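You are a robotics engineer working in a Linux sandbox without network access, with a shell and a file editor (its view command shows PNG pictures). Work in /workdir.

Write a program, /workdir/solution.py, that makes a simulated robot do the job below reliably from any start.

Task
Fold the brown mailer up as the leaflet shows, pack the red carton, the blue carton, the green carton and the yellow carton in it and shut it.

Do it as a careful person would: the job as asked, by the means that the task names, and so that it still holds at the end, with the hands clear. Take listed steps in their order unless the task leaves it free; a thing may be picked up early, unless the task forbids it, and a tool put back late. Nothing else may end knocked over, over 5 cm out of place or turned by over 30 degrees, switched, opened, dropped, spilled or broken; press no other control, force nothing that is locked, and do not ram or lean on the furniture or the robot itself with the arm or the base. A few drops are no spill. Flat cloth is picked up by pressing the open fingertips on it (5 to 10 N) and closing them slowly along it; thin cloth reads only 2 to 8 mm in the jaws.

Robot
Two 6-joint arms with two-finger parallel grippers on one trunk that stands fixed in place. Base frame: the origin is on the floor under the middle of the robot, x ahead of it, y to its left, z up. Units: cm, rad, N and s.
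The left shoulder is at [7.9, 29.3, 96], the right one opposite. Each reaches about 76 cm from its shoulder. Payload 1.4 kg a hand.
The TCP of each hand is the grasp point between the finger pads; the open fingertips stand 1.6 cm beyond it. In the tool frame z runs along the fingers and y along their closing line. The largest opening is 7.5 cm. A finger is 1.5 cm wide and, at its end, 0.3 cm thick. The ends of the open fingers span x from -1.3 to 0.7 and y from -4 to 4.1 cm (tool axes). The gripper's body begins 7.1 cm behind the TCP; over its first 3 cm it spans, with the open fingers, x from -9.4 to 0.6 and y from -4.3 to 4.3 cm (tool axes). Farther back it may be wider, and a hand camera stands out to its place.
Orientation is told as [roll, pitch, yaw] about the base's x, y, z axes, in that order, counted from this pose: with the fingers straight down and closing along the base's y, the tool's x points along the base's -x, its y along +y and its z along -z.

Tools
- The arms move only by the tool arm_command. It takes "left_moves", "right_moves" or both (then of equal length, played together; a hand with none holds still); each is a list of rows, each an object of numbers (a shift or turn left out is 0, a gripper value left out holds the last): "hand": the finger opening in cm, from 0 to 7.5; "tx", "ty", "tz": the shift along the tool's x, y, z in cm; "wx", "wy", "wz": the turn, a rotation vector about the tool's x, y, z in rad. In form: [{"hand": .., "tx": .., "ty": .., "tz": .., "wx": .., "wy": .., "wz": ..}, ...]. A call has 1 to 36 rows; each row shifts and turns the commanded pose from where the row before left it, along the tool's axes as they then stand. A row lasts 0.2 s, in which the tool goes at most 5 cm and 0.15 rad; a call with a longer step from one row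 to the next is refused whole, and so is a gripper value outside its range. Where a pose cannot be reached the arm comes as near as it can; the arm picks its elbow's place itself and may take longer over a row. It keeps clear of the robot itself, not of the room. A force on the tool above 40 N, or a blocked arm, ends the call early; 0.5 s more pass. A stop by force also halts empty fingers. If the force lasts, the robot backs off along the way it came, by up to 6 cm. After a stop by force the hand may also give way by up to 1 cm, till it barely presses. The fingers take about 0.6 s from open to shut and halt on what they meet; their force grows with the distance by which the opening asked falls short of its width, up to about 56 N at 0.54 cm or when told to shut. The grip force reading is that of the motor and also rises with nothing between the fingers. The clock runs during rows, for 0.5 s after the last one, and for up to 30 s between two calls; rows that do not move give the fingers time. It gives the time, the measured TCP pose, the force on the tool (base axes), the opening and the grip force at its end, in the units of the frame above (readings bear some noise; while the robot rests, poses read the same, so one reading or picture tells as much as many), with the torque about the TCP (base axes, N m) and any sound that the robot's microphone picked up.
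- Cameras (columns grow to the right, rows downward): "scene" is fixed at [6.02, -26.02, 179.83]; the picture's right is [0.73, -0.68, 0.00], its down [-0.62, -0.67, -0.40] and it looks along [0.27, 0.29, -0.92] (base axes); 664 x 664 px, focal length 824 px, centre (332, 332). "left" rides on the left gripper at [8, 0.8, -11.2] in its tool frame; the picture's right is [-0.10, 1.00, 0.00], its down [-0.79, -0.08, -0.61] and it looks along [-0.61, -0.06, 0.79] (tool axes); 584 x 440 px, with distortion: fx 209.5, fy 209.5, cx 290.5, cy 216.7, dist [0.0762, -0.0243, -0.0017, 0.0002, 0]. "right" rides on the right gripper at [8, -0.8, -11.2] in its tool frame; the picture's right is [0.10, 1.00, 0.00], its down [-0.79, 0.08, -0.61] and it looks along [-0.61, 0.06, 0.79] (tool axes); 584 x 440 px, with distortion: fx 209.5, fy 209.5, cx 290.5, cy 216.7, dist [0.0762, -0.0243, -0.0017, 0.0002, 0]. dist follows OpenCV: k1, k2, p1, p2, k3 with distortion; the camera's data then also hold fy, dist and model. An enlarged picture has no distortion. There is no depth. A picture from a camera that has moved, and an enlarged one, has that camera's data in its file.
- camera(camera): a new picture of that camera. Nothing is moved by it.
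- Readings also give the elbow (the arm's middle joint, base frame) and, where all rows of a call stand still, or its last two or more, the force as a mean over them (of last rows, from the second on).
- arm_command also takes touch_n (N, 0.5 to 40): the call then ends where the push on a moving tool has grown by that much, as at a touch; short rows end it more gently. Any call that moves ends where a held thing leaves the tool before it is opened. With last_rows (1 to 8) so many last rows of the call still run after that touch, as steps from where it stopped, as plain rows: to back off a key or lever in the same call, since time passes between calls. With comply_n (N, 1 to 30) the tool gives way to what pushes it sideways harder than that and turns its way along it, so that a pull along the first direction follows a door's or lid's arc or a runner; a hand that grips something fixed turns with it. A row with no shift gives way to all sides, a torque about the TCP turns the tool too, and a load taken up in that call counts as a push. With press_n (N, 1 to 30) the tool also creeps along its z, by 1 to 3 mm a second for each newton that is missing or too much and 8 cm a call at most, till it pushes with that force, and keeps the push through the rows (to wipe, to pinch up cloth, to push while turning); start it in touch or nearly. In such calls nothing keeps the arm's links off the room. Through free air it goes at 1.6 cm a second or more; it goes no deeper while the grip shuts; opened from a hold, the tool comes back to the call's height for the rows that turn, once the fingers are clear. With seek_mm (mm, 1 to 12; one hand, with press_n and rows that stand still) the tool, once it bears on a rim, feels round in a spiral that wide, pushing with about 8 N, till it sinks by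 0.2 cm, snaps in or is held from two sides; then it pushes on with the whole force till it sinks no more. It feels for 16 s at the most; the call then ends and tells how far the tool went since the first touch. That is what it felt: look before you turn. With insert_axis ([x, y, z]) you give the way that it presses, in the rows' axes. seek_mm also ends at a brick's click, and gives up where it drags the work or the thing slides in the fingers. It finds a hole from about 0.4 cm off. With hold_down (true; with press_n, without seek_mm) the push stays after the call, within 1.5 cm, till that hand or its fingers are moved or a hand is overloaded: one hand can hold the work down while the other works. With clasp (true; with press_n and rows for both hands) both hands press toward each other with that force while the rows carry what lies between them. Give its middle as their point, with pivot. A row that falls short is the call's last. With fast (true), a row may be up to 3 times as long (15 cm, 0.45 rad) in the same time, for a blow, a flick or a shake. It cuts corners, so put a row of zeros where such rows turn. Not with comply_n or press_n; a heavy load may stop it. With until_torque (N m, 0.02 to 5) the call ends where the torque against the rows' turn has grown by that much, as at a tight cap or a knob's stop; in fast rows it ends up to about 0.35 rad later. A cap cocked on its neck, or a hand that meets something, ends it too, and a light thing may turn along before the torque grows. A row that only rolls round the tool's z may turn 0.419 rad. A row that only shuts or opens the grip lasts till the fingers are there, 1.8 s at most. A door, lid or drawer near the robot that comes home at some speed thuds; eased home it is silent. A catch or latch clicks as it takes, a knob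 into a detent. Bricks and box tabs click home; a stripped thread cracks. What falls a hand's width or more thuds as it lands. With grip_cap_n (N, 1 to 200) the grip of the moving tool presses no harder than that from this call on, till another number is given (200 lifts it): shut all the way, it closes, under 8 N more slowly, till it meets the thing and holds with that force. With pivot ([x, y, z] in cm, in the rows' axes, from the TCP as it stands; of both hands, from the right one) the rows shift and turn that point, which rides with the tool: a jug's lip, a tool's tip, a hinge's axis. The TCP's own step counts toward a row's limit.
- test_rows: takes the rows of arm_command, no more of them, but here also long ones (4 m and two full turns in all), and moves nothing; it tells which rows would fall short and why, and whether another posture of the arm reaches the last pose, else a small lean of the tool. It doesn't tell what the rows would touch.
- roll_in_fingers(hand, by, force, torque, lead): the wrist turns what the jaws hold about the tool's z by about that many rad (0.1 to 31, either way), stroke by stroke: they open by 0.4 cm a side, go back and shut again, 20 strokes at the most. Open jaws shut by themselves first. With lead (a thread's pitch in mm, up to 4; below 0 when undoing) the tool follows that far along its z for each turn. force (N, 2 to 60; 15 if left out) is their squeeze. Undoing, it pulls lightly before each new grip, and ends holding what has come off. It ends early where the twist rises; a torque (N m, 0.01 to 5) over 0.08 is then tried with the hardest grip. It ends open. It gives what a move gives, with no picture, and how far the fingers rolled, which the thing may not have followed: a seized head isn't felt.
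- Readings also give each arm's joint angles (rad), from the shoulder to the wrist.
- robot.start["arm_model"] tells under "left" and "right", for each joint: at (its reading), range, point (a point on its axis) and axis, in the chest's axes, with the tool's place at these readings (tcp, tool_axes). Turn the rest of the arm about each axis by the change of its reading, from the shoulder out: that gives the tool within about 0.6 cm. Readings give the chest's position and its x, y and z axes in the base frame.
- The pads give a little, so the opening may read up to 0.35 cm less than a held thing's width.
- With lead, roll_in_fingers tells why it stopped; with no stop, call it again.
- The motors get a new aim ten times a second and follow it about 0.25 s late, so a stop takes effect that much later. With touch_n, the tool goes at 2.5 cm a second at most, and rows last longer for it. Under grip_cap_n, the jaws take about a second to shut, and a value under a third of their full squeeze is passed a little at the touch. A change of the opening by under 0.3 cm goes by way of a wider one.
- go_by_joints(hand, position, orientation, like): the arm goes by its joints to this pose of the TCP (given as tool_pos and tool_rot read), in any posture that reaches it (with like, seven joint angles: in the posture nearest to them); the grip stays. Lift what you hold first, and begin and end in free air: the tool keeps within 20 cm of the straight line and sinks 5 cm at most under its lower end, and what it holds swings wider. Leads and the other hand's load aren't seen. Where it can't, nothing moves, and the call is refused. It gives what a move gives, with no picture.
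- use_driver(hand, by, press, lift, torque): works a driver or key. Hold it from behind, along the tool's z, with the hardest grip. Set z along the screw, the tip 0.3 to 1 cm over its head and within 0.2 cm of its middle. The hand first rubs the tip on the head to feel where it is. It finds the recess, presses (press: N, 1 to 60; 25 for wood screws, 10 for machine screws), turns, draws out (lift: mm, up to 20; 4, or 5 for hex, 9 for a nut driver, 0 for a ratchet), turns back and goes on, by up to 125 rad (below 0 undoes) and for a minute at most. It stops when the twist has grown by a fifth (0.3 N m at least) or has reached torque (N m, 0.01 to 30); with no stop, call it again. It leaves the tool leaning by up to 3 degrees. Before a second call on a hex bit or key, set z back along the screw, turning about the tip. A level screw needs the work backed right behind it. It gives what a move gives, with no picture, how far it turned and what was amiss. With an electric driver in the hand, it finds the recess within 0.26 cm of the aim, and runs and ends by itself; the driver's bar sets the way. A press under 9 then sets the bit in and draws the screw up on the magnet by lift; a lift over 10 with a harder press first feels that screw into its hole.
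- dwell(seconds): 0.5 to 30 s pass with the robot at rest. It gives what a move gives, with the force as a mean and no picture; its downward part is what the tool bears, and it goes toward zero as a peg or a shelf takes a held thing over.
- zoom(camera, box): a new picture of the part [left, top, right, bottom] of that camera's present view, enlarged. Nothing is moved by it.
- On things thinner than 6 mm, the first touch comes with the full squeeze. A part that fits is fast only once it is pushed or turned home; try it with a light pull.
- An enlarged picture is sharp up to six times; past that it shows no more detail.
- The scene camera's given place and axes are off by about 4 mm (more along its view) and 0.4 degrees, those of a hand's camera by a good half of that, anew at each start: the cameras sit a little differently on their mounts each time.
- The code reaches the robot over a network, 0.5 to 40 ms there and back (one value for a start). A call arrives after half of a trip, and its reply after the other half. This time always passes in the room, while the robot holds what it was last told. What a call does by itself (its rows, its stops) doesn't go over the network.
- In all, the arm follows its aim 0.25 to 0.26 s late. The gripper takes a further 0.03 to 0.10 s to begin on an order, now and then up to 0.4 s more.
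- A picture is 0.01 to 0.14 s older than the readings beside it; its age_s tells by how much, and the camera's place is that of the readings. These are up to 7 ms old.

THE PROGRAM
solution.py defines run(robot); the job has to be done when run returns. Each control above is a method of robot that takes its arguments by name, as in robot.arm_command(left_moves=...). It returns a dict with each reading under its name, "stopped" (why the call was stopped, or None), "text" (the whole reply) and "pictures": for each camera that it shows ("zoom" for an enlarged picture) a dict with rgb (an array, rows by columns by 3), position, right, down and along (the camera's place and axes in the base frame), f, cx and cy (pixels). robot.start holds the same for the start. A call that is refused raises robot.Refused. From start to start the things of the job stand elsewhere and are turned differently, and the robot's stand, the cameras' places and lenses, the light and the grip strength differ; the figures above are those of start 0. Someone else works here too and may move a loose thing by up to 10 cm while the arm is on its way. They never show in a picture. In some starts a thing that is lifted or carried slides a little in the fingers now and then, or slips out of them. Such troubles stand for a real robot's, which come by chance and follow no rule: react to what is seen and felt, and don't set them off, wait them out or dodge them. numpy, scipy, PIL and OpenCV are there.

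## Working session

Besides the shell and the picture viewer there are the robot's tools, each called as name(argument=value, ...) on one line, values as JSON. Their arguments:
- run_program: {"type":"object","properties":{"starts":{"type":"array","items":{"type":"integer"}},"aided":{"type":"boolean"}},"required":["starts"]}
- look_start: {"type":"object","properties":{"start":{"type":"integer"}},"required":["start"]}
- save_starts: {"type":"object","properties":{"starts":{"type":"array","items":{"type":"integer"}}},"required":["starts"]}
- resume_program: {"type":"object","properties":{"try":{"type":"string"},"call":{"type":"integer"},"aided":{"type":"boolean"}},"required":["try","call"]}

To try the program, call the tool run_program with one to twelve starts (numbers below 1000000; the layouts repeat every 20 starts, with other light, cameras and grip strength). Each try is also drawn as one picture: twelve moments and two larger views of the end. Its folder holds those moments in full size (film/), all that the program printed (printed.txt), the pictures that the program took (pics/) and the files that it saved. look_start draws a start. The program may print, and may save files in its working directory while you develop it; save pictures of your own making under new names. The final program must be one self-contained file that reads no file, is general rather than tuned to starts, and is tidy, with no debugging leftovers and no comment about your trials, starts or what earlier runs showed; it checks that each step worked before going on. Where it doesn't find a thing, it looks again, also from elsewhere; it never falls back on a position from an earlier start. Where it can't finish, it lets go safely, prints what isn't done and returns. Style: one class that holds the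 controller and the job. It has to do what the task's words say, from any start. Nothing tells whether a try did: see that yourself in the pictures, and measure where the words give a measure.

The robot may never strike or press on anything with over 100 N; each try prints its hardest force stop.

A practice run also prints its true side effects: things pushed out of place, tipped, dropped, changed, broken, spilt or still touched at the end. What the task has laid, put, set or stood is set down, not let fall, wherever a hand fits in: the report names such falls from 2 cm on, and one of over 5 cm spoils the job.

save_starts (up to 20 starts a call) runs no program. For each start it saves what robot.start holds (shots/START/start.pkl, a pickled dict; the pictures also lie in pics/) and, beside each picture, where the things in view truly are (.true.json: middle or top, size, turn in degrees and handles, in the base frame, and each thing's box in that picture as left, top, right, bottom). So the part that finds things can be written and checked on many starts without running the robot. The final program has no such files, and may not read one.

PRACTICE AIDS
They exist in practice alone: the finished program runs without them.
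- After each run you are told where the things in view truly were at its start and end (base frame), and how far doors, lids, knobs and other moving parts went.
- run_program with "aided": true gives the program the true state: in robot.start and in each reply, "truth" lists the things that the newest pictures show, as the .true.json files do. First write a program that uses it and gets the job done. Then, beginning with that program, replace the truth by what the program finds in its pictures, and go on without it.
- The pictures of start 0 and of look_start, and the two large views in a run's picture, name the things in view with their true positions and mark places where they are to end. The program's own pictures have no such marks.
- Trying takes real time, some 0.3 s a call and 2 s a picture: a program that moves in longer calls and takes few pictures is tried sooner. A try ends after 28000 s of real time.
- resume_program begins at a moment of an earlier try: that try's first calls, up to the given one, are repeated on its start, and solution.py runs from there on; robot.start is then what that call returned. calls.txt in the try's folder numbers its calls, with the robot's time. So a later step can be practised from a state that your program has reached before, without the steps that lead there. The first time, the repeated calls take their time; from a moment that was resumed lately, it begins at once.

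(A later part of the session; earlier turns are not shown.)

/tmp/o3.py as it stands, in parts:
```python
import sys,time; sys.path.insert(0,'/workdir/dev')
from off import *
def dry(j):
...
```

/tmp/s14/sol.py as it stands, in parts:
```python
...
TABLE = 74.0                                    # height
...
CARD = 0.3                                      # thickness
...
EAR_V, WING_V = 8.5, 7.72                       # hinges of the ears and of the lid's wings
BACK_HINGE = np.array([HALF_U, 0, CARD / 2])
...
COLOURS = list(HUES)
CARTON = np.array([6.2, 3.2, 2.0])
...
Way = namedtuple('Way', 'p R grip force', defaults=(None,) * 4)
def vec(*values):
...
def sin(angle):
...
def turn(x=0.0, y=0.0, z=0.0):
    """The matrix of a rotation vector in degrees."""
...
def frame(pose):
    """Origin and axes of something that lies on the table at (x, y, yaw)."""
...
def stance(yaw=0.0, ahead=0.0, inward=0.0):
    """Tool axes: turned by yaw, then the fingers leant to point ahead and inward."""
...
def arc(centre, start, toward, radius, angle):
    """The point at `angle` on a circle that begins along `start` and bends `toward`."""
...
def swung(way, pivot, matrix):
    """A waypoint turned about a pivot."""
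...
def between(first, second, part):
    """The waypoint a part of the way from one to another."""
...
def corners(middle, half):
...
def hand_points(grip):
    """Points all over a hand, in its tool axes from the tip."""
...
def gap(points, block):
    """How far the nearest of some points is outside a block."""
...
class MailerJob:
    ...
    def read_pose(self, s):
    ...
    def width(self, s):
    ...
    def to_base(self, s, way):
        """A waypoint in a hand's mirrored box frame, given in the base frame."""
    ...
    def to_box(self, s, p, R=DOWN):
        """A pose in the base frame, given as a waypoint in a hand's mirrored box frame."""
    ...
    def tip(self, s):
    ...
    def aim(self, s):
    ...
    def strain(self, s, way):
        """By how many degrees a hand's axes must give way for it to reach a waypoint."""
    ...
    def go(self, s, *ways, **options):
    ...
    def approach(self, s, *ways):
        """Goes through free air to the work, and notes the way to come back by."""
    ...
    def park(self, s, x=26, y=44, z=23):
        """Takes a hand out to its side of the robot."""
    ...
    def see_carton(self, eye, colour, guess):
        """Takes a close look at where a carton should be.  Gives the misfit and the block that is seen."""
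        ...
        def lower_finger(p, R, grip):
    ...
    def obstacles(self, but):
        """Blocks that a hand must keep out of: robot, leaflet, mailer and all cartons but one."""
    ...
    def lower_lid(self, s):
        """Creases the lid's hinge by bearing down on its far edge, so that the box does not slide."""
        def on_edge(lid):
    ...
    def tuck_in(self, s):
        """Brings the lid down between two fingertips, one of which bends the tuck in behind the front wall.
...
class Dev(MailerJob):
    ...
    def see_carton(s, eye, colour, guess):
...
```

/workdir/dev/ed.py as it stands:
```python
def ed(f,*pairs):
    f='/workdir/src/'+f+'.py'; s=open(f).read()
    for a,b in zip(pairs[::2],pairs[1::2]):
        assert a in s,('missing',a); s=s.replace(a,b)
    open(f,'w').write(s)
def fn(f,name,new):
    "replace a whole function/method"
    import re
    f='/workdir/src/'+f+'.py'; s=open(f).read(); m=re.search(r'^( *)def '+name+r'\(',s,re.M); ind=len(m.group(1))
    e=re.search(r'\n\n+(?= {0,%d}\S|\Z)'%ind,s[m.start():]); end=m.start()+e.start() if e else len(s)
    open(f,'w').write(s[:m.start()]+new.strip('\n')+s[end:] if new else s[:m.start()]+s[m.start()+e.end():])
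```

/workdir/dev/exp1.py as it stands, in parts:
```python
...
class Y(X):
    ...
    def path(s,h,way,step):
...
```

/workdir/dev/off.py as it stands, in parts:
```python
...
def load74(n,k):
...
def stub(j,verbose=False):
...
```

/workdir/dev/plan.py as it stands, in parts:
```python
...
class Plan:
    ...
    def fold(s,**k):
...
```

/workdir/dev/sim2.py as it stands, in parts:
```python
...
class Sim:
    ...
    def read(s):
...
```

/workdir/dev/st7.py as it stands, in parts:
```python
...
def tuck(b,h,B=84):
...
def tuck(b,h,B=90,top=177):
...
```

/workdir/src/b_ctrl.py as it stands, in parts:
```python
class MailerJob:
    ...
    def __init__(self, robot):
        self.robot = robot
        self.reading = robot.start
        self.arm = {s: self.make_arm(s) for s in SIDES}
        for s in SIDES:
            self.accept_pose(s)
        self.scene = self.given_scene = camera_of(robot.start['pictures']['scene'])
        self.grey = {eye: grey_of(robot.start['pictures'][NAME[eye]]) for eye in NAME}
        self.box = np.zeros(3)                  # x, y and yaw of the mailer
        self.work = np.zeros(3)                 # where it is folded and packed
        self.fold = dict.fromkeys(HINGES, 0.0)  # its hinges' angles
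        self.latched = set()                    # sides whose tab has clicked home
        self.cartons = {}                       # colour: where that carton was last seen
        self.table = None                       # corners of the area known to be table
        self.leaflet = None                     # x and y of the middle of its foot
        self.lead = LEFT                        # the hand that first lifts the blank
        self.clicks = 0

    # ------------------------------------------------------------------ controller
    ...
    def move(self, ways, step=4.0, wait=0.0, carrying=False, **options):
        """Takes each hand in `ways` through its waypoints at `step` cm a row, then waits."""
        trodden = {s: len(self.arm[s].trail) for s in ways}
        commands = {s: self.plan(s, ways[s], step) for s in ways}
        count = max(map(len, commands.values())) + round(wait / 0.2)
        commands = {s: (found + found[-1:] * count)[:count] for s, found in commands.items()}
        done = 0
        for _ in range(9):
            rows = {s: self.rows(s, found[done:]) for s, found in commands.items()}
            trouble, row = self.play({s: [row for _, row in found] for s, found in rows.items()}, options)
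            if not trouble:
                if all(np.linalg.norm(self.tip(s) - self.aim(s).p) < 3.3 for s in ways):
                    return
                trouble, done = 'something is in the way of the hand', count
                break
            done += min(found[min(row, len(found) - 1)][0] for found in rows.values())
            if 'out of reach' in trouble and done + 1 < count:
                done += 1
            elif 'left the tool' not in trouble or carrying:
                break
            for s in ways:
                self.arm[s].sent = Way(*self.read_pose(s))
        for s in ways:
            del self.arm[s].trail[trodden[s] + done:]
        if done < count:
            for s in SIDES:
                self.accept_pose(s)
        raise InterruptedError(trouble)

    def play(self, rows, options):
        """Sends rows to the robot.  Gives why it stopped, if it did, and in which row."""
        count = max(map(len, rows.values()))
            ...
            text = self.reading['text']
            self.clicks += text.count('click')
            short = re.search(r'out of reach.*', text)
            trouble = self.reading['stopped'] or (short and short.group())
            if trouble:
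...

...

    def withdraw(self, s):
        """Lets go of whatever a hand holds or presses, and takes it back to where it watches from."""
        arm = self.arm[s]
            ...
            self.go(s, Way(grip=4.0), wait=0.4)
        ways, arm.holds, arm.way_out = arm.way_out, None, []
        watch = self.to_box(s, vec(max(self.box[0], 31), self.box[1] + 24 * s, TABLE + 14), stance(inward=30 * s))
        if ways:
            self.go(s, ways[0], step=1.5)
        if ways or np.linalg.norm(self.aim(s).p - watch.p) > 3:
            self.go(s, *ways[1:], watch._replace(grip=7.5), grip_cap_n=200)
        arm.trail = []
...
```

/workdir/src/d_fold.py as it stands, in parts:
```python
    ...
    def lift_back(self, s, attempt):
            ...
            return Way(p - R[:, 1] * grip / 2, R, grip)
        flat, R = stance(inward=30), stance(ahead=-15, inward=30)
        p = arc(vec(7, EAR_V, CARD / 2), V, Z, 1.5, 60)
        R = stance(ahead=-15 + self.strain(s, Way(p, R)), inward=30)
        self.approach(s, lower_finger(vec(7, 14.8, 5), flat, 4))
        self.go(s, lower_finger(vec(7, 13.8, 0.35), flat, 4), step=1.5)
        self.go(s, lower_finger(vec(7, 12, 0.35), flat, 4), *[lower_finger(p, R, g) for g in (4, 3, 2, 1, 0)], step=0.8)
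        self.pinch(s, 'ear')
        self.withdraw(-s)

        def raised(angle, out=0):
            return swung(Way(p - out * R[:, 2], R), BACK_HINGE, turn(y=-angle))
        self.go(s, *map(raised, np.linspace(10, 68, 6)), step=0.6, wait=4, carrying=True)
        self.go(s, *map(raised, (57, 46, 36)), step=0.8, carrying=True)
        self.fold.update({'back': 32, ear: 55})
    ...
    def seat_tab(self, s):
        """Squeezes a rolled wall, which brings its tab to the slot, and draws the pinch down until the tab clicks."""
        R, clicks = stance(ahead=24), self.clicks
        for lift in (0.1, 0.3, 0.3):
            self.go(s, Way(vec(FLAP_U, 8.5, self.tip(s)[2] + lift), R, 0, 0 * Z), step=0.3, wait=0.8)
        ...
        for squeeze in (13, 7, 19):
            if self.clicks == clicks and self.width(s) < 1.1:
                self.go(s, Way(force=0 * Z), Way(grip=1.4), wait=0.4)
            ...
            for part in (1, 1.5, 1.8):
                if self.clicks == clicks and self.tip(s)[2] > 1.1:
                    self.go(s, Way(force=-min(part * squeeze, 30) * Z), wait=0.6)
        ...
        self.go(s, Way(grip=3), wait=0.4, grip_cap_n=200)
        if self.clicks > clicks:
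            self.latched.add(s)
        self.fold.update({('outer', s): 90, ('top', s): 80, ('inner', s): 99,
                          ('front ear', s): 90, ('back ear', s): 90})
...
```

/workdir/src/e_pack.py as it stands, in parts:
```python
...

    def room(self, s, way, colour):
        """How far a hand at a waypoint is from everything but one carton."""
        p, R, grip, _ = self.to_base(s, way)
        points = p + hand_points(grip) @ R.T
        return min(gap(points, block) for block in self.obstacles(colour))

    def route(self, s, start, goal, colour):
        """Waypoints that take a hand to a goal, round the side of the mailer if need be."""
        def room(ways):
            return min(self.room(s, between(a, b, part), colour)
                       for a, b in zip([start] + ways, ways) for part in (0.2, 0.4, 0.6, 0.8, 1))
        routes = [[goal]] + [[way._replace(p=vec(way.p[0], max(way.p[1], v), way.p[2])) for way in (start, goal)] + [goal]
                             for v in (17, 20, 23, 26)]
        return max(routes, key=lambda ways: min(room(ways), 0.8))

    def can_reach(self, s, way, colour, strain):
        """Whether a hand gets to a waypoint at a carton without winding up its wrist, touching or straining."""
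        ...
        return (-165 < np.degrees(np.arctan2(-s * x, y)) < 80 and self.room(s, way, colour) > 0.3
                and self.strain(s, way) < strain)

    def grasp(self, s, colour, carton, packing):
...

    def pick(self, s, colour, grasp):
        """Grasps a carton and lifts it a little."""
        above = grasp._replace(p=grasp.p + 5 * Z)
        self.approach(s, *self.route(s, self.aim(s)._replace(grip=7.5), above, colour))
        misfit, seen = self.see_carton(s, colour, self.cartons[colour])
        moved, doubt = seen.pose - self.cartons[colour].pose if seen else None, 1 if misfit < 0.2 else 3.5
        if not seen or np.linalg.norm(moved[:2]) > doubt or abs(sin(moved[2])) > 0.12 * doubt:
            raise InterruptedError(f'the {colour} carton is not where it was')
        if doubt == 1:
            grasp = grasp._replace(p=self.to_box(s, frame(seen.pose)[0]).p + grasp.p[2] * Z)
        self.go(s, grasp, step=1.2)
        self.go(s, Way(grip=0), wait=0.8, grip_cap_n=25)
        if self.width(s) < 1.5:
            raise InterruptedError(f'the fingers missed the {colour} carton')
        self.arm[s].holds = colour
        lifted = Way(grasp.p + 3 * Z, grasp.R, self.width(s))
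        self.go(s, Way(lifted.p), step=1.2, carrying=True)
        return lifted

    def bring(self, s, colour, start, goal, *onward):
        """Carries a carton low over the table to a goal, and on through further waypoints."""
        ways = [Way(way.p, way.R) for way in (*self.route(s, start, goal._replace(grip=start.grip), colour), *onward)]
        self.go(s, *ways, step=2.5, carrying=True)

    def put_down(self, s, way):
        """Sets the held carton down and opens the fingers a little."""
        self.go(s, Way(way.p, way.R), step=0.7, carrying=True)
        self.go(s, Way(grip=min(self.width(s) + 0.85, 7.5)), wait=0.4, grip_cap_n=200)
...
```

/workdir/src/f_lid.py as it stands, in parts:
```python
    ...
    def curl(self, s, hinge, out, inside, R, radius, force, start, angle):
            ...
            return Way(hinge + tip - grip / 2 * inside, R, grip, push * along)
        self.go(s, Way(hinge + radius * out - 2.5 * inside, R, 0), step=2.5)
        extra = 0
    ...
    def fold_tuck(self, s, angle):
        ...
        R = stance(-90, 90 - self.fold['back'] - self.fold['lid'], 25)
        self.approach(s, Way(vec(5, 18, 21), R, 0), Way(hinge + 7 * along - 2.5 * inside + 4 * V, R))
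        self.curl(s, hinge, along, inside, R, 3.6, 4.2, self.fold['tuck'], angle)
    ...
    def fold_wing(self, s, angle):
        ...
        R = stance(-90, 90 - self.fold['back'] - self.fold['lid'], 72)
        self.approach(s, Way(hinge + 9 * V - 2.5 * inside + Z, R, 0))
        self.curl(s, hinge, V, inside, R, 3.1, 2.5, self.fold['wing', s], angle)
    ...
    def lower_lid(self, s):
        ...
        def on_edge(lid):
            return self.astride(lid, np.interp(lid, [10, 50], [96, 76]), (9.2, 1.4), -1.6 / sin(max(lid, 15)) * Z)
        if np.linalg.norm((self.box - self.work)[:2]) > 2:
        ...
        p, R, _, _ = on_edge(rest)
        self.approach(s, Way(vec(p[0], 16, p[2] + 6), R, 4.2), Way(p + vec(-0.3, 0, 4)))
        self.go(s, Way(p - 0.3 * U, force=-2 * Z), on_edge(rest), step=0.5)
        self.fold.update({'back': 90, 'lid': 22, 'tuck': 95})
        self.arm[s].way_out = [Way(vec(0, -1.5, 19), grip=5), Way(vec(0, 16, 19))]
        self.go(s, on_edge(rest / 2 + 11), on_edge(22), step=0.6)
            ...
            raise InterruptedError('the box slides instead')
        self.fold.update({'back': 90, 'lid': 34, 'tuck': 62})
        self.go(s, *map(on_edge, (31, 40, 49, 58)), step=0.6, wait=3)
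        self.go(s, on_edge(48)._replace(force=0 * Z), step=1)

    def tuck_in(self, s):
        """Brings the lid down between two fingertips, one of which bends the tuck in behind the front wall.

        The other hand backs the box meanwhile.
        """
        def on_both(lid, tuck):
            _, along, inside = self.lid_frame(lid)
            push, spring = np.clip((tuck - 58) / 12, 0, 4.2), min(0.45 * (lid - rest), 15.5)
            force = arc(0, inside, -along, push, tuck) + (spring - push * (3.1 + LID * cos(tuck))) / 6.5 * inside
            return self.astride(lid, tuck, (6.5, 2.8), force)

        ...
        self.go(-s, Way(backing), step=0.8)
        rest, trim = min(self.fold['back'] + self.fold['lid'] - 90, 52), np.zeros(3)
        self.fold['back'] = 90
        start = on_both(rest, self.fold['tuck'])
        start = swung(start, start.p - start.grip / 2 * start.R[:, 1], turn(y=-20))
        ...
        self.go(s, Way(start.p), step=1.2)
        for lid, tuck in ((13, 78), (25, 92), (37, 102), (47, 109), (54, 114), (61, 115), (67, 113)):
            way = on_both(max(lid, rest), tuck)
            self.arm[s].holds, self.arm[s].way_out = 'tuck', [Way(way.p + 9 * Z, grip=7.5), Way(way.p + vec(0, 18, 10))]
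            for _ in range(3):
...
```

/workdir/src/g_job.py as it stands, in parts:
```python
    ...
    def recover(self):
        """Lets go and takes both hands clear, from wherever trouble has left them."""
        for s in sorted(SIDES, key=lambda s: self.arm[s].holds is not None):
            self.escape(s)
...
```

```bash
cd /workdir && cp -r src src_v076 && cat > /tmp/e1.py <<'E'
import sys; sys.path.insert(0,'/workdir/dev')
from ed import *
# --- controller
ed('b_ctrl','''            if 'out of reach' in trouble and done + 1 < count:
                done += 1
            elif 'left the tool' not in trouble or carrying:
                break
            for s in ways:
                self.arm[s].sent = Way(*self.read_pose(s))
''','''            short = re.search(r'out of reach.*short by ([\\d.]+) cm', trouble)
            for s in ways:
                asked, reached = commands[s][done], Way(*self.read_pose(s))
                part = float(short[1]) / np.linalg.norm(asked.p - reached.p) if short else 1
                self.arm[s].sent = between(asked, reached, min(part, 1))
            if short and are_within(1):
                return
            if short and done + 1 < count:
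                done += 1
            elif 'left the tool' not in trouble or carrying:
                break
''','''                if all(np.linalg.norm(self.tip(s) - self.aim(s).p) < 3.3 for s in ways):
''','''                if are_within(3.3):
''','''        trodden = {s: len(''','''        def are_within(distance):
            return all(np.linalg.norm(self.tip(s) - self.aim(s).p) < distance for s in ways)
        trodden = {s: len(''',
'''        ways, arm.holds, arm.way_out = arm.way_out, None, []
        watch = self.to_box(s, vec(max(self.box[0], 31), self.box[1] + 24 * s, TABLE + 14), stance(inward=30 * s))
''','''        ways, arm.holds, arm.way_out = arm.way_out, None, []
''','''self.aim(s).p - watch.p) > 3:
            self.go(s, *ways[1:], watch._replace(grip=7.5), grip_cap_n=200)''','''self.aim(s).p - self.lookout(s).p) > 3:
            self.go(s, *ways[1:], self.lookout(s), grip_cap_n=200)''',
'''    def withdraw(self, s):
        """Lets go of whatever a hand holds or presses, and takes it back to where it watches from."""''',
'''    def lookout(self, s):
        """The waypoint from which an idle hand watches the mailer."""
        p = vec(max(self.box[0], 31), self.box[1] + 24 * s, TABLE + 14)
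        return self.to_box(s, p, stance(inward=30 * s))._replace(grip=7.5)

    def leaving_order(self):
        """Both hands: the one that is farther in first, unless it holds the mailer."""
        return sorted(SIDES, key=lambda s: (self.arm[s].holds not in (None, *COLOURS), self.tip(s)[1]))

    def withdraw(self, s):
        """Lets go of whatever a hand holds or presses, and takes it back to its lookout."""''')
ed('g_job','sorted(SIDES, key=lambda s: self.arm[s].holds is not None)','self.leaving_order()')
ed('d_fold','sorted(SIDES, key=lambda s: self.arm[s].holds is not None)','self.leaving_order()')
# --- lift_back
ed('d_fold','''        flat, R = stance(inward=30), stance(ahead=-15, inward=30)
        p = arc(vec(7, EAR_V, CARD / 2), V, Z, 1.5, 60)
        R = stance(ahead=-15 + self.strain(s, Way(p, R)), inward=30)
        self.approach(s, lower_finger(vec(7, 14.8, 5), flat, 4))
        self.go(s, lower_finger(vec(7, 13.8, 0.35), flat, 4), step=1.5)
        self.go(s, lower_finger(vec(7, 12, 0.35), flat, 4), *[lower_finger(p, R, g) for g in (4, 3, 2, 1, 0)], step=0.8)
        self.pinch(s, 'ear')
        self.withdraw(-s)

        def raised(angle, out=0):
            return swung(Way(p - out * R[:, 2], R), BACK_HINGE, turn(y=-angle))
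        self.go(s, *map(raised, np.linspace(10, 68, 6)), step=0.6, wait=4, carrying=True)
''','''
        def raised(angle):
            return swung(pinch, BACK_HINGE, turn(y=-angle))
        flat, start = stance(inward=30), max(self.fold['back'], 0)
        pinch = Way(arc(vec(7, EAR_V, CARD / 2), V, Z, 1.5, 60), stance(ahead=-15, inward=30))
        pinch = pinch._replace(R=stance(ahead=self.strain(s, pinch) - 15 - start / 2, inward=30))
        self.go(-s, Way(force=-14 * Z))
        self.approach(s, lower_finger(vec(7, 14.8, 5), flat, 4))
        self.go(s, lower_finger(vec(7, 13.8, 0.35), flat, 4), step=1.5)
        self.go(s, lower_finger(vec(7, 12, 0.35), flat, 4),
                *[lower_finger(*raised(start)[:2], grip) for grip in (4, 3, 2, 1, 0)], step=0.8)
        self.pinch(s, 'ear')
        self.withdraw(-s)
        self.go(s, *map(raised, np.linspace(start + 10, 68, 6)), step=0.6, wait=4, carrying=True)
''')
# --- latch
ed('d_fold','''        R, clicks = stance(ahead=24), self.clicks
''','''        R, self.locking = stance(ahead=24), s
''','if self.clicks == clicks and self.width(s)','if s not in self.latched and self.width(s)','if self.clicks == clicks and self.tip(s)','if s not in self.latched and self.tip(s)',
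'''        if self.clicks > clicks:
            self.latched.add(s)
''','')
ed('b_ctrl','''            self.clicks += text.count('click')
''','''            if self.locking and 'click' in text:
                self.latched.add(self.locking)
''','''        self.clicks = 0
''','','''        self.latched = set() ''','''        self.locking = None                     # the side whose tab was last worked at
        self.latched = set() ''')
# --- cartons
fn('e_pack','room','''
    def room(self, s, way, colour):
        """How far a hand at a waypoint, with its load, is from everything but one carton."""
        p, R, grip, _ = self.to_base(s, way)
        load = corners(0, vec(CARTON[0], grip, CARTON[2]) / 2 * (self.arm[s].holds in COLOURS))
        points = p + np.r_[hand_points(grip), load] @ R.T
        return min(gap(points, block) for block in self.obstacles(colour))
''')
fn('e_pack','route','''
    def route(self, s, start, goal, colour):
        """Waypoints that take a hand to a goal, round the side of the mailer if need be, and the room they leave."""
        def room(ways):
            return min(self.room(s, between(a, b, part), colour)
                       for a, b in zip([start] + ways, ways) for part in (0.2, 0.4, 0.6, 0.8, 1))
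        routes = [[goal]] + [[way._replace(p=vec(way.p[0], max(way.p[1], v), way.p[2])) for way in (start, goal)] + [goal]
                             for v in (17, 20, 23, 26)]
        return max(((ways, min(room(ways), 0.8)) for ways in routes), key=lambda pair: pair[1])
''')
ed('e_pack','''                and self.strain(s, way) < strain)''','''                and self.strain(s, way) < strain
                and self.route(s, self.lookout(s), way._replace(p=way.p + 5 * Z), colour)[1] > 0)''')
fn('e_pack','pick','''
    def pick(self, s, colour, grasp):
        """Grasps a carton where the hand's own camera shows it, and lifts it a little."""
        if grasp.p[1] < 0:
            self.park(-s)
        self.approach(s, *self.route(s, self.lookout(s), grasp._replace(p=grasp.p + 5 * Z), colour)[0])
        misfit, seen = self.see_carton(s, colour, self.cartons[colour])
        moved, doubt = seen.pose - self.cartons[colour].pose if seen else None, 1.8 if misfit < 0.2 else 3.5
        if not seen or np.linalg.norm(moved[:2]) > doubt or abs(sin(moved[2])) > 0.11 * doubt:
            raise InterruptedError(f'the {colour} carton is not where it was')
        if misfit < 0.2:
            grasp = grasp._replace(p=self.to_box(s, frame(seen.pose)[0]).p + grasp.p[2] * Z)
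        self.go(s, Way(grasp.p + 2.5 * Z), grasp, step=1.3)
        self.go(s, Way(grip=0), wait=0.8, grip_cap_n=25)
        if self.width(s) < 1.5:
            raise InterruptedError(f'the fingers missed the {colour} carton')
        self.arm[s].holds = colour
        lifted = Way(grasp.p + 3 * Z, grasp.R, self.width(s))
        self.go(s, Way(lifted.p), step=1.2, carrying=True)
        return lifted
''')
fn('e_pack','bring','''
    def bring(self, s, colour, start, goal, *onward):
        """Carries a carton low over the table to a goal, and on through further waypoints."""
        if goal.p[1] < 0:
            self.park(-s)
        ways = *self.route(s, start, goal._replace(grip=start.grip), colour)[0], *onward
        self.go(s, *[Way(way.p, way.R) for way in ways], step=2.5, carrying=True)
''')
# --- lid
ed('f_lid','hinge + radius * out - 2.5 * inside','hinge + radius * out - 3.3 * inside','hinge + 7 * along - 2.5 * inside','hinge + 7 * along - 3.3 * inside','hinge + 9 * V - 2.5 * inside','hinge + 9 * V - 3.3 * inside',
'[96, 76]), (9.2, 1.4)','[108, 76]), (9.2, 2.3)',
'''R, 4.2), Way(p + vec(-0.3, 0, 4)))
        self.go(s, Way(p - 0.3 * U, force=-2 * Z), on_edge(rest), step=0.5)
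        self.fold.update({'back': 90, 'lid': 22, 'tuck': 95})
        self.arm[s].way_out = [Way(vec(0, -1.5, 19), grip=5), Way(vec(0, 16, 19))]''','''R, 3.9), Way(p + 4.5 * Z))
        self.go(s, Way(p, force=-3 * Z), on_edge(rest), step=0.5)
        self.fold.update({'back': 90, 'lid': 22, 'tuck': 100})
        self.arm[s].way_out = [Way(vec(-1, -1.5, 19), grip=5), Way(vec(0, 16, 19))]''',
'''        self.fold.update({'back': 90, 'lid': 34, 'tuck': 62})
        self.go(s, *map(on_edge, (31, 40, 49, 58)), step=0.6, wait=3)
        self.go(s, on_edge(48)._replace(force=0 * Z), step=1)
''','''        self.fold.update({'back': 90, 'lid': 31, 'tuck': 65})
        self.go(s, *map(on_edge, (32, 42, 52)), step=0.6, wait=3)
''',
'''        """Brings the lid down between two fingertips, one of which bends the tuck in behind the front wall.

        The other hand backs the box meanwhile.
        """
        def on_both(lid, tuck):''','''        """Brings the lid down between two fingertips, one of which bends the tuck in behind the front wall.

        The lid is first pressed until it resists, or it would yield in place of the tuck.
        The other hand backs the box meanwhile.
        """
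        def on_both(lid, tuck, radius):''','(6.5, 2.8), force)','(6.5, radius), force)',
'''        rest, trim = min(self.fold['back'] + self.fold['lid'] - 90, 52), np.zeros(3)
''','''        rest, bent, trim = min(self.fold['back'] + self.fold['lid'] - 90, 52), self.fold['tuck'], np.zeros(3)
''',"start = on_both(rest, self.fold['tuck'])","start = on_both(rest, bent, 3.2)",
'''        for lid, tuck in ((13, 78), (25, 92), (37, 102), (47, 109), (54, 114), (61, 115), (67, 113)):
            way = on_both(max(lid, rest), tuck)
''','''        for lid, tuck, radius in ((40, bent, 3.6), (48, bent + 4, 3.8), (48, 82, 3.8), (48, 94, 3.8), (48, 105, 3.7),
                                  (50, 113, 3.5), (55, 115, 3.1), (61, 115, 2.8), (67, 113, 2.8)):
            way = on_both(max(lid, rest), tuck, radius)
''')
E
python3 /tmp/e1.py && cat > /tmp/o7.py <<'E'
exec(open('/tmp/o3.py').read().split("if __name__")[0])
import glob
for n in (1,3,4,5,6,8,9,13):
    j=load74(n,6); print(n,*dry(j))
for n in (0,2,7,11,12,14,15,16,17,18,19):
    j=load('/workdir/runs/076_start%d/state_6.pkl'%n); print(n,*dry(j))
j=stub(load('/workdir/runs/076_start7/state_8.pkl'),True); j.lower_lid(1); j.withdraw(1); j.tuck_in(1)
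E
python3 /tmp/o7.py
```

```text
1 ['bR', 'yR', 'rL', 'rL', 'gL', 'gL'] 0.7
3 ['rL', 'bR', 'gL', 'yL'] 0.2
4 ['rL', 'gL', 'yR', 'bR', 'bR'] 0.4
5 ['rL', 'gL', 'bR', 'WAY[-3.  4.]', 'yR', 'yR'] 2.1
6 ['bR', 'rL', 'yR', 'gL'] 0.2
8 ['rL', 'bR', 'bR', 'yR', 'yR', 'gL', 'gL'] 1.0
9 ['rL', 'gL', 'yR', 'bR', 'bR'] 0.5
13 ['bR', 'yR', 'rL', 'rL', 'gL', 'gL'] 0.6
0 ['gL', 'yR', 'rL', 'bR', 'bR'] 0.4
2 ['gL', 'bR', 'yR', 'rL', 'rL'] 0.5
7 ['bR', 'yR', 'rL', 'gL'] 0.2
11 ['bR', 'rL', 'yR', 'gL'] 0.2
12 ['rL', 'gL', 'bR', 'bR', 'yR', 'yR'] 0.6
14 ['bR', 'yR', 'rL', 'rL', 'gL', 'gL'] 0.8
15 ['gL', 'rL', 'bR', 'yR', 'yR'] 0.4
16 ['gL', 'bR', 'yR', 'rL', 'rL'] 0.4
17 ['bR', 'yR', 'gL', 'rL', 'rL'] 0.4
18 ['bR', 'yR', 'gL', 'rL', 'rL'] 0.4
19 ['yR', 'gL', 'bR', 'rL', 'rL'] 0.4
approach 1 [ 4.3 -1.5 19.5] 3.9 0
lower_lid 1 [ 4.3 -1.5 15. ] 2.5 0
lower_lid 1 [ 0.6 -1.5 14.1] 2.5 0
lower_lid 1 [-3.3 -1.5 11. ] 2.8 0
approach -1 [8.5 0.  2.2] 0 0
tuck_in -1 [ 6.  -0.   2.2] 0 0
approach 1 [-0.3 -1.5 18.7] 5.8 0
tuck_in 1 [-0.3 -1.5 13.7] 5.8 0
tuck_in 1 [-1.8 -1.5 11.7] 6.2 0
tuck_in 1 [-2.6 -1.5 10.5] 6.2 0
tuck_in 1 [-2.4 -1.5 10.1] 5.8 0
tuck_in 1 [-2.1 -1.5  9.8] 5.3 0
tuck_in 1 [-1.8 -1.5  9.6] 4.7 0
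tuck_in 1 [-1.7 -1.5  9.4] 4.2 0
tuck_in 1 [-1.9 -1.5  9. ] 4.2 0
tuck_in 1 [-2.2 -1.5  8.3] 3.8 0
tuck_in 1 [-2.5 -1.5  7.6] 3.8 0
tuck_in 1 [-3.3 -1.5  7.3] 4.7 0
tuck_in 1 [-4.2 -1.5  6.8] 5.6 0
```

```bash
cd /workdir && python3 src/build.py TRUTH=False GUARD=False && python3 -c "import solution"
```

```text
(no output)
```

run_program(starts=[21,23,24,25,26,27,28,30,31,34,35,37], aided=true)

```text
start 21: the program ran to its end; ended at 900 s after 600 calls; force stops 0; side effects: none; picture: runs/077_start21/film.png
truly, at the start (base frame, cm): brown mailer middle [37.9, 5.3, 74.1], turned -81.0 degrees; red carton middle [59.8, 25.9, 75.0], turned -102.0 degrees; brown mailer inside top [38.3, 5.3, 74.3], turned -81.0 degrees; blue carton middle [51.1, -10.8, 75.0], turned -111.0 degrees; green carton middle [66.2, 14.7, 75.0], turned -64.0 degrees; yellow carton middle [58.8, -12.0, 75.0], turned 82.0 degrees; brown mailer left outer wall middle [36.0, 16.7, 74.1], turned to -0.0 degrees (shut 90.0, open 0.0); brown mailer left wall top middle [35.4, 19.8, 74.1], turned to -0.0 degrees (shut 90.0, open 0.0); brown mailer left inner wall middle [35.0, 22.7, 74.1], turned to -0.0 degrees (shut 90.0, open 0.0); brown mailer left back ear middle [43.8, 17.1, 74.1], turned to 0.0 degrees (shut 90.0, open 0.0); brown mailer left front ear middle [28.4, 14.6, 74.1], turned to -0.0 degrees (shut 90.0, open 0.0); brown mailer back wall middle [45.7, 6.6, 74.1], turned to -0.0 degrees (shut 90.0, open 0.0); brown mailer front wall middle [30.1, 4.0, 74.1], turned to 0.0 degrees (shut 90.0, open 0.0); brown mailer left lid wing middle [51.8, 17.4, 74.1], turned to 0.0 degrees (shut 90.0, open 0.0); brown mailer lid middle [53.3, 7.9, 74.1],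 turned to -0.0 degrees (shut 90.0, open 0.0); brown mailer right outer wall middle [39.8, -6.2, 74.1], turned to -0.0 degrees (shut 90.0, open 0.0)
truly, at the end (base frame, cm): brown mailer middle [36.9, 2.3, 74.1], turned -88.0 degrees; brown mailer inside top [37.3, 2.4, 74.3], turned -88.0 degrees; blue carton middle [40.3, -0.8, 75.3], turned -88.0 degrees; green carton middle [35.3, 6.1, 75.3], turned -89.0 degrees; yellow carton middle [35.7, -0.9, 75.3], turned 92.0 degrees; brown mailer right wall top middle [37.2, -6.2, 79.7], turned to 81.4 degrees (shut 90.0, open 0.0); brown mailer left wall top middle [36.6, 10.9, 79.7], turned to 80.3 degrees (shut 90.0, open 0.0); brown mailer right outer wall middle [37.2, -6.5, 76.9], turned to 89.5 degrees (shut 90.0, open 0.0); brown mailer left outer wall middle [36.6, 11.2, 76.9], turned to 89.6 degrees (shut 90.0, open 0.0); brown mailer right front ear middle [34.1, -6.3, 76.9], turned to 89.4 degrees (shut 90.0, open 0.0); brown mailer right inner wall middle [37.2, -5.8, 77.1], turned to 97.8 degrees (shut 90.0, open 0.0); brown mailer right lid wing middle [37.2, -5.3, 77.4], turned to 92.3 degrees (shut 90.0, open 0.0); brown mailer right back ear middle [40.1, -6.1, 76.7], turned to 89.5 degrees (shut 90.0, open 0.0); brown mailer left inner wall middle [36.7, 10.5, 77.1], turned to 98.8 degrees (shut 90.0, open 0.0); brown mailer left back ear middle [39.5, 10.9, 76.7], turned to 89.5 degrees (shut 90.0, open 0.0); brown mailer left front ear middle [33.6, 10.7, 76.9], turned to 89.4 degrees (shut 90.0, open 0.0)
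truly, parts that move: brown mailer left outer wall turns from 90 (shut) to 0 (open) degrees: -0 at the start, -0 to 90.5 on the way, 89.6 at the end; brown mailer left wall top turns from 90 (shut) to 0 (open) degrees: -0 at the start, -0 to 98.2 on the way, 80.3 at the end; brown mailer left inner wall turns from 90 (shut) to 0 (open) degrees: -0 at the start, -0 to 112.9 on the way, 98.8 at the end; brown mailer left back ear turns from 90 (shut) to 0 (open) degrees: 0 at the start, -12.2 to 140.1 on the way, 89.5 at the end; brown mailer left front ear turns from 90 (shut) to 0 (open) degrees: -0 at the start, -36.7 to 143.4 on the way, 89.4 at the end; brown mailer back wall turns from 90 (shut) to 0 (open) degrees: -0 at the start, -0 to 153 on the way, 91.4 at the end; brown mailer front wall turns from 90 (shut) to 0 (open) degrees: 0 at the start, 0 to 150.9 on the way, 86.2 at the end; brown mailer left lid wing turns from 90 (shut) to 0 (open) degrees: 0 at the start, 0 to 164.6 on the way, 94.3 at the end

start 23: the program ran to its end; ended at 881 s after 576 calls; force stops 0; side effects: none; picture: runs/077_start23/film.png
truly, at the start (base frame, cm): brown mailer middle [33.4, 13.6, 74.1], turned -90.0 degrees; red carton middle [42.4, 36.0, 75.0], turned 20.0 degrees; brown mailer inside top [33.8, 13.6, 74.3], turned -90.0 degrees; blue carton middle [49.9, -8.8, 75.0], turned -11.0 degrees; green carton middle [50.6, 34.1, 75.0], turned 70.0 degrees; yellow carton middle [55.6, -0.5, 75.0], turned 110.0 degrees; brown mailer left wall top middle [33.3, 28.3, 74.1], turned to -0.0 degrees (shut 90.0, open 0.0); brown mailer left outer wall middle [33.3, 25.2, 74.1], turned to -0.0 degrees (shut 90.0, open 0.0); brown mailer left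 inner wall middle [33.3, 31.3, 74.1], turned to -0.0 degrees (shut 90.0, open 0.0); brown mailer left front ear middle [25.6, 24.3, 74.1], turned to -0.0 degrees (shut 90.0, open 0.0); brown mailer left back ear middle [41.1, 24.4, 74.1], turned to 0.0 degrees (shut 90.0, open 0.0); brown mailer front wall middle [25.5, 13.6, 74.1], turned to 0.0 degrees (shut 90.0, open 0.0); brown mailer back wall middle [41.3, 13.6, 74.1], turned to -0.0 degrees (shut 90.0, open 0.0); brown mailer left lid wing middle [49.0, 23.4, 74.1], turned to 0.0 degrees (shut 90.0, open 0.0); brown mailer lid middle [49.0, 13.7, 74.1], turned to -0.0 degrees (shut 90.0, open 0.0); brown mailer right outer wall middle [33.5, 2.0, 74.1], turned to -0.0 degrees (shut 90.0, open 0.0)
truly, at the end (base frame, cm): brown mailer middle [35.0, 7.6, 74.1], turned -85.0 degrees; red carton middle [37.9, 11.4, 75.3], turned -84.0 degrees; brown mailer inside top [35.4, 7.7, 74.3], turned -85.0 degrees; blue carton middle [38.5, 4.3, 75.3], turned 93.0 degrees; green carton middle [33.6, 10.8, 75.3], turned -81.0 degrees; yellow carton middle [34.1, 4.1, 75.3], turned 99.0 degrees; brown mailer right wall top middle [35.8, -0.9, 79.7], turned to 81.6 degrees (shut 90.0, open 0.0); brown mailer left wall top middle [34.3, 16.1, 79.7], turned to 81.0 degrees (shut 90.0, open 0.0); brown mailer right outer wall middle [35.8, -1.2, 76.9], turned to 89.5 degrees (shut 90.0, open 0.0); brown mailer right front ear middle [32.7, -1.1, 76.9], turned to 89.4 degrees (shut 90.0, open 0.0); brown mailer left outer wall middle [34.3, 16.4, 76.9], turned to 89.6 degrees (shut 90.0, open 0.0); brown mailer right inner wall middle [35.7, -0.5, 77.1], turned to 97.6 degrees (shut 90.0, open 0.0); brown mailer right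 lid wing middle [35.7, 0.0, 77.5], turned to 92.1 degrees (shut 90.0, open 0.0); brown mailer left back ear middle [37.1, 16.4, 76.7], turned to 89.5 degrees (shut 90.0, open 0.0); brown mailer left inner wall middle [34.3, 15.7, 77.1], turned to 98.2 degrees (shut 90.0, open 0.0); brown mailer right back ear middle [38.6, -0.6, 76.7], turned to 89.5 degrees (shut 90.0, open 0.0)
truly, parts that move: brown mailer left wall top turns from 90 (shut) to 0 (open) degrees: -0 at the start, -0 to 98.5 on the way, 81 at the end; brown mailer left outer wall turns from 90 (shut) to 0 (open) degrees: -0 at the start, -0 to 90.5 on the way, 89.6 at the end; brown mailer left inner wall turns from 90 (shut) to 0 (open) degrees: -0 at the start, -0 to 110.7 on the way, 98.2 at the end; brown mailer left front ear turns from 90 (shut) to 0 (open) degrees: -0 at the start, -31.6 to 144.4 on the way, 89.4 at the end; brown mailer left back ear turns from 90 (shut) to 0 (open) degrees: 0 at the start, -21.8 to 144.8 on the way, 89.5 at the end; brown mailer front wall turns from 90 (shut) to 0 (open) degrees: 0 at the start, 0 to 149.5 on the way, 86.7 at the end; brown mailer back wall turns from 90 (shut) to 0 (open) degrees: -0 at the start, -0 to 152.5 on the way, 91.4 at the end; brown mailer left lid wing turns from 90 (shut) to 0 (open) degrees: 0 at the start, 0 to 162.6 on the way, 92.5 at the end

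start 24: the program ran to its end; ended at 944 s after 619 calls; force stops 0; side effects: none; picture: runs/077_start24/film.png
truly, at the start (base frame, cm): brown mailer middle [30.6, 5.4, 74.1], turned -69.0 degrees; red carton middle [32.4, 26.9, 75.0], turned 143.0 degrees; brown mailer inside top [31.0, 5.6, 74.3], turned -69.0 degrees; blue carton middle [42.4, -15.6, 75.0], turned -40.0 degrees; green carton middle [46.8, 29.3, 75.0], turned 56.0 degrees; yellow carton middle [54.5, -10.2, 75.0], turned 56.0 degrees; brown mailer left back ear middle [34.1, 18.2, 74.1], turned to 0.0 degrees (shut 90.0, open 0.0); brown mailer right wall top middle [35.9, -8.3, 74.1], turned to -0.0 degrees (shut 90.0, open 0.0); brown mailer right inner wall middle [37.0, -11.1, 74.1], turned to -0.0 degrees (shut 90.0, open 0.0); brown mailer right outer wall middle [34.8, -5.4, 74.1], turned to -0.0 degrees (shut 90.0, open 0.0); brown mailer right front ear middle [27.2, -7.4, 74.1], turned to -0.0 degrees (shut 90.0, open 0.0); brown mailer left lid wing middle [41.8, 20.1, 74.1], turned to 0.0 degrees (shut 90.0, open 0.0); brown mailer left outer wall middle [26.5, 16.2, 74.1], turned to -0.0 degrees (shut 90.0, open 0.0); brown mailer left wall top middle [25.4, 19.1, 74.1], turned to -0.0 degrees (shut 90.0, open 0.0); brown mailer left inner wall middle [24.3, 21.9, 74.1], turned to 0.0 degrees (shut 90.0, open 0.0); brown mailer right back ear middle [41.7, -1.8, 74.1], turned to 0.0 degrees (shut 90.0, open 0.0)
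truly, at the end (base frame, cm): brown mailer middle [36.7, 0.2, 74.1], turned -87.0 degrees; red carton middle [39.5, 4.2, 75.3], turned 89.0 degrees; brown mailer inside top [37.1, 0.2, 74.3], turned -87.0 degrees; blue carton middle [40.1, -3.3, 75.3], turned 93.0 degrees; green carton middle [35.0, 3.7, 75.3], turned -89.0 degrees; yellow carton middle [35.3, -3.7, 75.3], turned 93.0 degrees; brown mailer right wall top middle [37.1, -8.3, 79.7], turned to 81.4 degrees (shut 90.0, open 0.0); brown mailer left wall top middle [36.3, 8.7, 79.7], turned to 81.0 degrees (shut 90.0, open 0.0); brown mailer right outer wall middle [37.1, -8.6, 76.9], turned to 89.5 degrees (shut 90.0, open 0.0); brown mailer right front ear middle [34.0, -8.4, 76.9], turned to 89.4 degrees (shut 90.0, open 0.0); brown mailer left outer wall middle [36.3, 9.0, 76.9], turned to 89.6 degrees (shut 90.0, open 0.0); brown mailer right inner wall middle [37.1, -7.9, 77.1], turned to 97.7 degrees (shut 90.0, open 0.0); brown mailer right lid wing middle [37.1, -7.3, 77.4], turned to 95.0 degrees (shut 90.0, open 0.0); brown mailer right back ear middle [39.9, -8.2, 76.7], turned to 89.5 degrees (shut 90.0, open 0.0); brown mailer left back ear middle [39.2, 8.8, 76.7], turned to 89.5 degrees (shut 90.0, open 0.0); brown mailer left inner wall middle [36.3, 8.3, 77.1], turned to 98.1 degrees (shut 90.0, open 0.0)
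truly, parts that move: brown mailer left back ear turns from 90 (shut) to 0 (open) degrees: 0 at the start, -20.3 to 143.5 on the way, 89.5 at the end; brown mailer right wall top turns from 90 (shut) to 0 (open) degrees: -0 at the start, -0.9 to 98.6 on the way, 81.4 at the end; brown mailer right inner wall turns from 90 (shut) to 0 (open) degrees: -0 at the start, -0 to 110.9 on the way, 97.7 at the end; brown mailer right outer wall turns from 90 (shut) to 0 (open) degrees: -0 at the start, -0.2 to 90.5 on the way, 89.5 at the end; brown mailer right front ear turns from 90 (shut) to 0 (open) degrees: -0 at the start, -27.5 to 149.6 on the way, 89.4 at the end; brown mailer left lid wing turns from 90 (shut) to 0 (open) degrees: 0 at the start, 0 to 164.8 on the way, 94.5 at the end; brown mailer left outer wall turns from 90 (shut) to 0 (open) degrees: -0 at the start, -0 to 90.5 on the way, 89.6 at the end; brown mailer left wall top turns from 90 (shut) to 0 (open) degrees: -0 at the start, -0 to 99.5 on the way, 81 at the end

start 25: the program ran to its end; ended at 925 s after 617 calls; force stops 0; side effects: none; picture: runs/077_start25/film.png
truly, at the start (base frame, cm): brown mailer middle [28.4, 12.2, 74.1], turned -108.0 degrees; red carton middle [43.8, 31.5, 75.0], turned 138.0 degrees; brown mailer inside top [28.8, 12.1, 74.3], turned -108.0 degrees; blue carton middle [54.0, -16.3, 75.0], turned 176.0 degrees; green carton middle [52.7, 26.7, 75.0], turned -38.0 degrees; yellow carton middle [39.6, -14.4, 75.0], turned -95.0 degrees; brown mailer left inner wall middle [34.0, 29.0, 74.1], turned to -0.0 degrees (shut 90.0, open 0.0); brown mailer left front ear middle [24.4, 24.8, 74.1], turned to -0.0 degrees (shut 90.0, open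 0.0); brown mailer left wall top middle [33.0, 26.1, 74.1], turned to -0.0 degrees (shut 90.0, open 0.0); brown mailer left outer wall middle [32.1, 23.2, 74.1], turned to -0.0 degrees (shut 90.0, open 0.0); brown mailer left back ear middle [39.1, 19.9, 74.1], turned to 0.0 degrees (shut 90.0, open 0.0)
truly, at the end (base frame, cm): brown mailer middle [37.2, 0.8, 74.1], turned -88.0 degrees; red carton middle [40.3, 4.4, 75.3], turned 91.0 degrees; brown mailer inside top [37.6, 0.8, 74.3], turned -88.0 degrees; blue carton middle [36.1, -2.9, 75.3], turned -87.0 degrees; yellow carton middle [40.6, -2.7, 75.3], turned -86.0 degrees; brown mailer right wall top middle [37.6, -7.7, 79.7], turned to 81.2 degrees (shut 90.0, open 0.0); brown mailer left wall top middle [36.9, 9.3, 79.7], turned to 80.8 degrees (shut 90.0, open 0.0); brown mailer right outer wall middle [37.6, -8.1, 76.9], turned to 89.5 degrees (shut 90.0, open 0.0); brown mailer right front ear middle [34.5, -7.9, 76.9], turned to 89.4 degrees (shut 90.0, open 0.0); brown mailer right inner wall middle [37.6, -7.4, 77.1], turned to 98.0 degrees (shut 90.0, open 0.0); brown mailer left outer wall middle [36.9, 9.6, 76.9], turned to 89.6 degrees (shut 90.0, open 0.0); brown mailer right lid wing middle [37.6, -6.8, 77.4], turned to 92.2 degrees (shut 90.0, open 0.0); brown mailer right back ear middle [40.4, -7.6, 76.7], turned to 89.5 degrees (shut 90.0, open 0.0); brown mailer left back ear middle [39.7, 9.4, 76.7], turned to 89.5 degrees (shut 90.0, open 0.0); brown mailer left inner wall middle [36.9, 8.9, 77.1], turned to 98.3 degrees (shut 90.0, open 0.0); brown mailer left front ear middle [33.8, 9.2, 76.9], turned to 89.4 degrees (shut 90.0, open 0.0)
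truly, parts that move: brown mailer left inner wall turns from 90 (shut) to 0 (open) degrees: -0 at the start, -0 to 111.2 on the way, 98.3 at the end; brown mailer left front ear turns from 90 (shut) to 0 (open) degrees: -0 at the start, -27.8 to 144.1 on the way, 89.4 at the end; brown mailer left wall top turns from 90 (shut) to 0 (open) degrees: -0 at the start, -0 to 98.3 on the way, 80.8 at the end; brown mailer left outer wall turns from 90 (shut) to 0 (open) degrees: -0 at the start, -0 to 90.5 on the way, 89.6 at the end; brown mailer left back ear turns from 90 (shut) to 0 (open) degrees: 0 at the start, -5.8 to 143.7 on the way, 89.5 at the end; brown mailer front wall turns from 90 (shut) to 0 (open) degrees: 0 at the start, 0 to 148.4 on the way, 85.4 at the end; brown mailer left lid wing turns from 90 (shut) to 0 (open) degrees: 0 at the start, 0 to 164.5 on the way, 94.1 at the end; brown mailer back wall turns from 90 (shut) to 0 (open) degrees: -0 at the start, -0.1 to 149.8 on the way, 91.4 at the end

start 26: the program ran to its end; ended at 1047 s after 689 calls; force stops 0; side effects: none; picture: runs/077_start26/film.png
truly, at the start (base frame, cm): brown mailer middle [32.4, 2.1, 74.1], turned -100.0 degrees; red carton middle [44.3, 18.9, 75.0], turned -96.0 degrees; brown mailer inside top [32.8, 2.0, 74.3], turned -100.0 degrees; blue carton middle [42.2, -16.4, 75.0], turned -178.0 degrees; green carton middle [54.6, 18.0, 75.0], turned -107.0 degrees; yellow carton middle [53.7, -17.7, 75.0], turned 48.0 degrees; brown mailer right wall top middle [29.9, -12.4, 74.1], turned to -0.0 degrees (shut 90.0, open 0.0); brown mailer right inner wall middle [29.4, -15.4, 74.1], turned to -0.0 degrees (shut 90.0, open 0.0); brown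 mailer right outer wall middle [30.4, -9.4, 74.1], turned to -0.0 degrees (shut 90.0, open 0.0); brown mailer right back ear middle [38.2, -9.8, 74.1], turned to 0.0 degrees (shut 90.0, open 0.0); brown mailer right front ear middle [22.9, -7.2, 74.1], turned to -0.0 degrees (shut 90.0, open 0.0); brown mailer right lid wing middle [46.2, -10.1, 74.1], turned to 0.0 degrees (shut 90.0, open 0.0); brown mailer back wall middle [40.2, 0.7, 74.1], turned to -0.0 degrees (shut 90.0, open 0.0); brown mailer front wall middle [24.6, 3.4, 74.1], turned to 0.0 degrees (shut 90.0, open 0.0); brown mailer lid middle [47.8, -0.5, 74.1], turned to -0.0 degrees (shut 90.0, open 0.0); brown mailer left outer wall middle [34.3, 13.5, 74.1], turned to -0.0 degrees (shut 90.0, open 0.0)
truly, at the end (base frame, cm): brown mailer middle [36.3, 0.7, 74.1], turned -87.0 degrees; red carton middle [39.3, 4.4, 75.3], turned -89.0 degrees; brown mailer inside top [36.7, 0.7, 74.3], turned -87.0 degrees; blue carton middle [39.4, -2.3, 75.3], turned -82.0 degrees; yellow carton middle [34.8, -2.7, 75.3], turned 93.0 degrees; brown mailer right wall top middle [36.7, -7.8, 79.7], turned to 81.1 degrees (shut 90.0, open 0.0); brown mailer left wall top middle [35.9, 9.2, 79.7], turned to 80.5 degrees (shut 90.0, open 0.0); brown mailer right outer wall middle [36.7, -8.1, 76.9], turned to 89.5 degrees (shut 90.0, open 0.0); brown mailer left outer wall middle [35.9, 9.6, 76.9], turned to 89.6 degrees (shut 90.0, open 0.0); brown mailer right front ear middle [33.6, -7.9, 76.9], turned to 89.4 degrees (shut 90.0, open 0.0); brown mailer right inner wall middle [36.7, -7.4, 77.1], turned to 98.0 degrees (shut 90.0, open 0.0); brown mailer left back ear middle [38.8, 9.3, 76.7], turned to 89.5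 degrees (shut 90.0, open 0.0); brown mailer left inner wall middle [36.0, 8.9, 77.1], turned to 98.6 degrees (shut 90.0, open 0.0); brown mailer left front ear middle [32.9, 9.1, 76.9], turned to 89.4 degrees (shut 90.0, open 0.0); brown mailer right lid wing middle [36.7, -6.9, 77.4], turned to 92.7 degrees (shut 90.0, open 0.0); brown mailer right back ear middle [39.5, -7.7, 76.7], turned to 89.5 degrees (shut 90.0, open 0.0)
truly, parts that move: brown mailer right wall top turns from 90 (shut) to 0 (open) degrees: -0 at the start, -0.9 to 97.8 on the way, 81.1 at the end; brown mailer right inner wall turns from 90 (shut) to 0 (open) degrees: -0 at the start, -0 to 110 on the way, 98 at the end; brown mailer right outer wall turns from 90 (shut) to 0 (open) degrees: -0 at the start, -0.3 to 90.5 on the way, 89.5 at the end; brown mailer right back ear turns from 90 (shut) to 0 (open) degrees: 0 at the start, -53 to 140.4 on the way, 89.5 at the end; brown mailer right front ear turns from 90 (shut) to 0 (open) degrees: -0 at the start, -35.1 to 141.9 on the way, 89.4 at the end; brown mailer right lid wing turns from 90 (shut) to 0 (open) degrees: 0 at the start, -0.5 to 161.8 on the way, 92.7 at the end; brown mailer back wall turns from 90 (shut) to 0 (open) degrees: -0 at the start, -0.1 to 154.8 on the way, 91.4 at the end; brown mailer front wall turns from 90 (shut) to 0 (open) degrees: 0 at the start, 0 to 150.3 on the way, 86.6 at the end

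start 27: the program ran to its end; ended at 930 s after 606 calls; force stops 0; side effects: none; picture: runs/077_start27/film.png
truly, at the start (base frame, cm): brown mailer middle [33.9, -9.4, 74.1], turned -103.0 degrees; red carton middle [32.7, 15.1, 75.0], turned 103.0 degrees; brown mailer inside top [34.3, -9.5, 74.3], turned -103.0 degrees; blue carton middle [39.7, -30.4, 75.0], turned 135.0 degrees; green carton middle [54.3, 12.8, 75.0], turned 170.0 degrees; yellow carton middle [51.2, -30.7, 75.0], turned 10.0 degrees; brown mailer left wall top middle [37.2, 4.9, 74.1], turned to -0.0 degrees (shut 90.0, open 0.0); brown mailer left inner wall middle [37.9, 7.9, 74.1], turned to -0.0 degrees (shut 90.0, open 0.0); brown mailer left front ear middle [28.8, 2.8, 74.1], turned to -0.0 degrees (shut 90.0, open 0.0); brown mailer left outer wall middle [36.5, 1.9, 74.1], turned to -0.0 degrees (shut 90.0, open 0.0); brown mailer right inner wall middle [29.9, -26.6, 74.1], turned to -0.0 degrees (shut 90.0, open 0.0); brown mailer right back ear middle [39.0, -21.6, 74.1], turned to 0.0 degrees (shut 90.0, open 0.0); brown mailer right wall top middle [30.6, -23.7, 74.1], turned to -0.0 degrees (shut 90.0, open 0.0); brown mailer right outer wall middle [31.3, -20.7, 74.1], turned to -0.0 degrees (shut 90.0, open 0.0); brown mailer right lid wing middle [47.0, -22.4, 74.1], turned to 0.0 degrees (shut 90.0, open 0.0); brown mailer left back ear middle [43.9, -0.7, 74.1], turned to 0.0 degrees (shut 90.0, open 0.0)
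truly, at the end (base frame, cm): brown mailer middle [37.0, -1.3, 74.1], turned -89.0 degrees; red carton middle [39.9, 1.6, 75.3], turned 89.0 degrees; brown mailer inside top [37.4, -1.3, 74.3], turned -89.0 degrees; blue carton middle [40.3, -4.8, 75.3], turned -90.0 degrees; green carton middle [35.2, 1.9, 75.3], turned 91.0 degrees; yellow carton middle [35.7, -4.5, 75.3], turned 92.0 degrees; brown mailer right wall top middle [37.1, -9.8, 79.7], turned to 81.1 degrees (shut 90.0, open 0.0); brown mailer left wall top middle [36.8, 7.2, 79.7], turned to 80.9 degrees (shut 90.0, open 0.0); brown mailer right outer wall middle [37.1, -10.2, 76.9], turned to 89.5 degrees (shut 90.0, open 0.0); brown mailer left outer wall middle [36.8, 7.5, 76.9], turned to 89.6 degrees (shut 90.0, open 0.0); brown mailer right front ear middle [34.0, -9.9, 76.9], turned to 89.4 degrees (shut 90.0, open 0.0); brown mailer right inner wall middle [37.1, -9.5, 77.1], turned to 98.0 degrees (shut 90.0, open 0.0); brown mailer left inner wall middle [36.8, 6.8, 77.1], turned to 98.2 degrees (shut 90.0, open 0.0); brown mailer right lid wing middle [37.2, -8.9, 77.4], turned to 92.1 degrees (shut 90.0, open 0.0); brown mailer left back ear middle [39.6, 7.2, 76.7], turned to 89.5 degrees (shut 90.0, open 0.0); brown mailer right back ear middle [40.0, -9.8, 76.7], turned to 89.5 degrees (shut 90.0, open 0.0)
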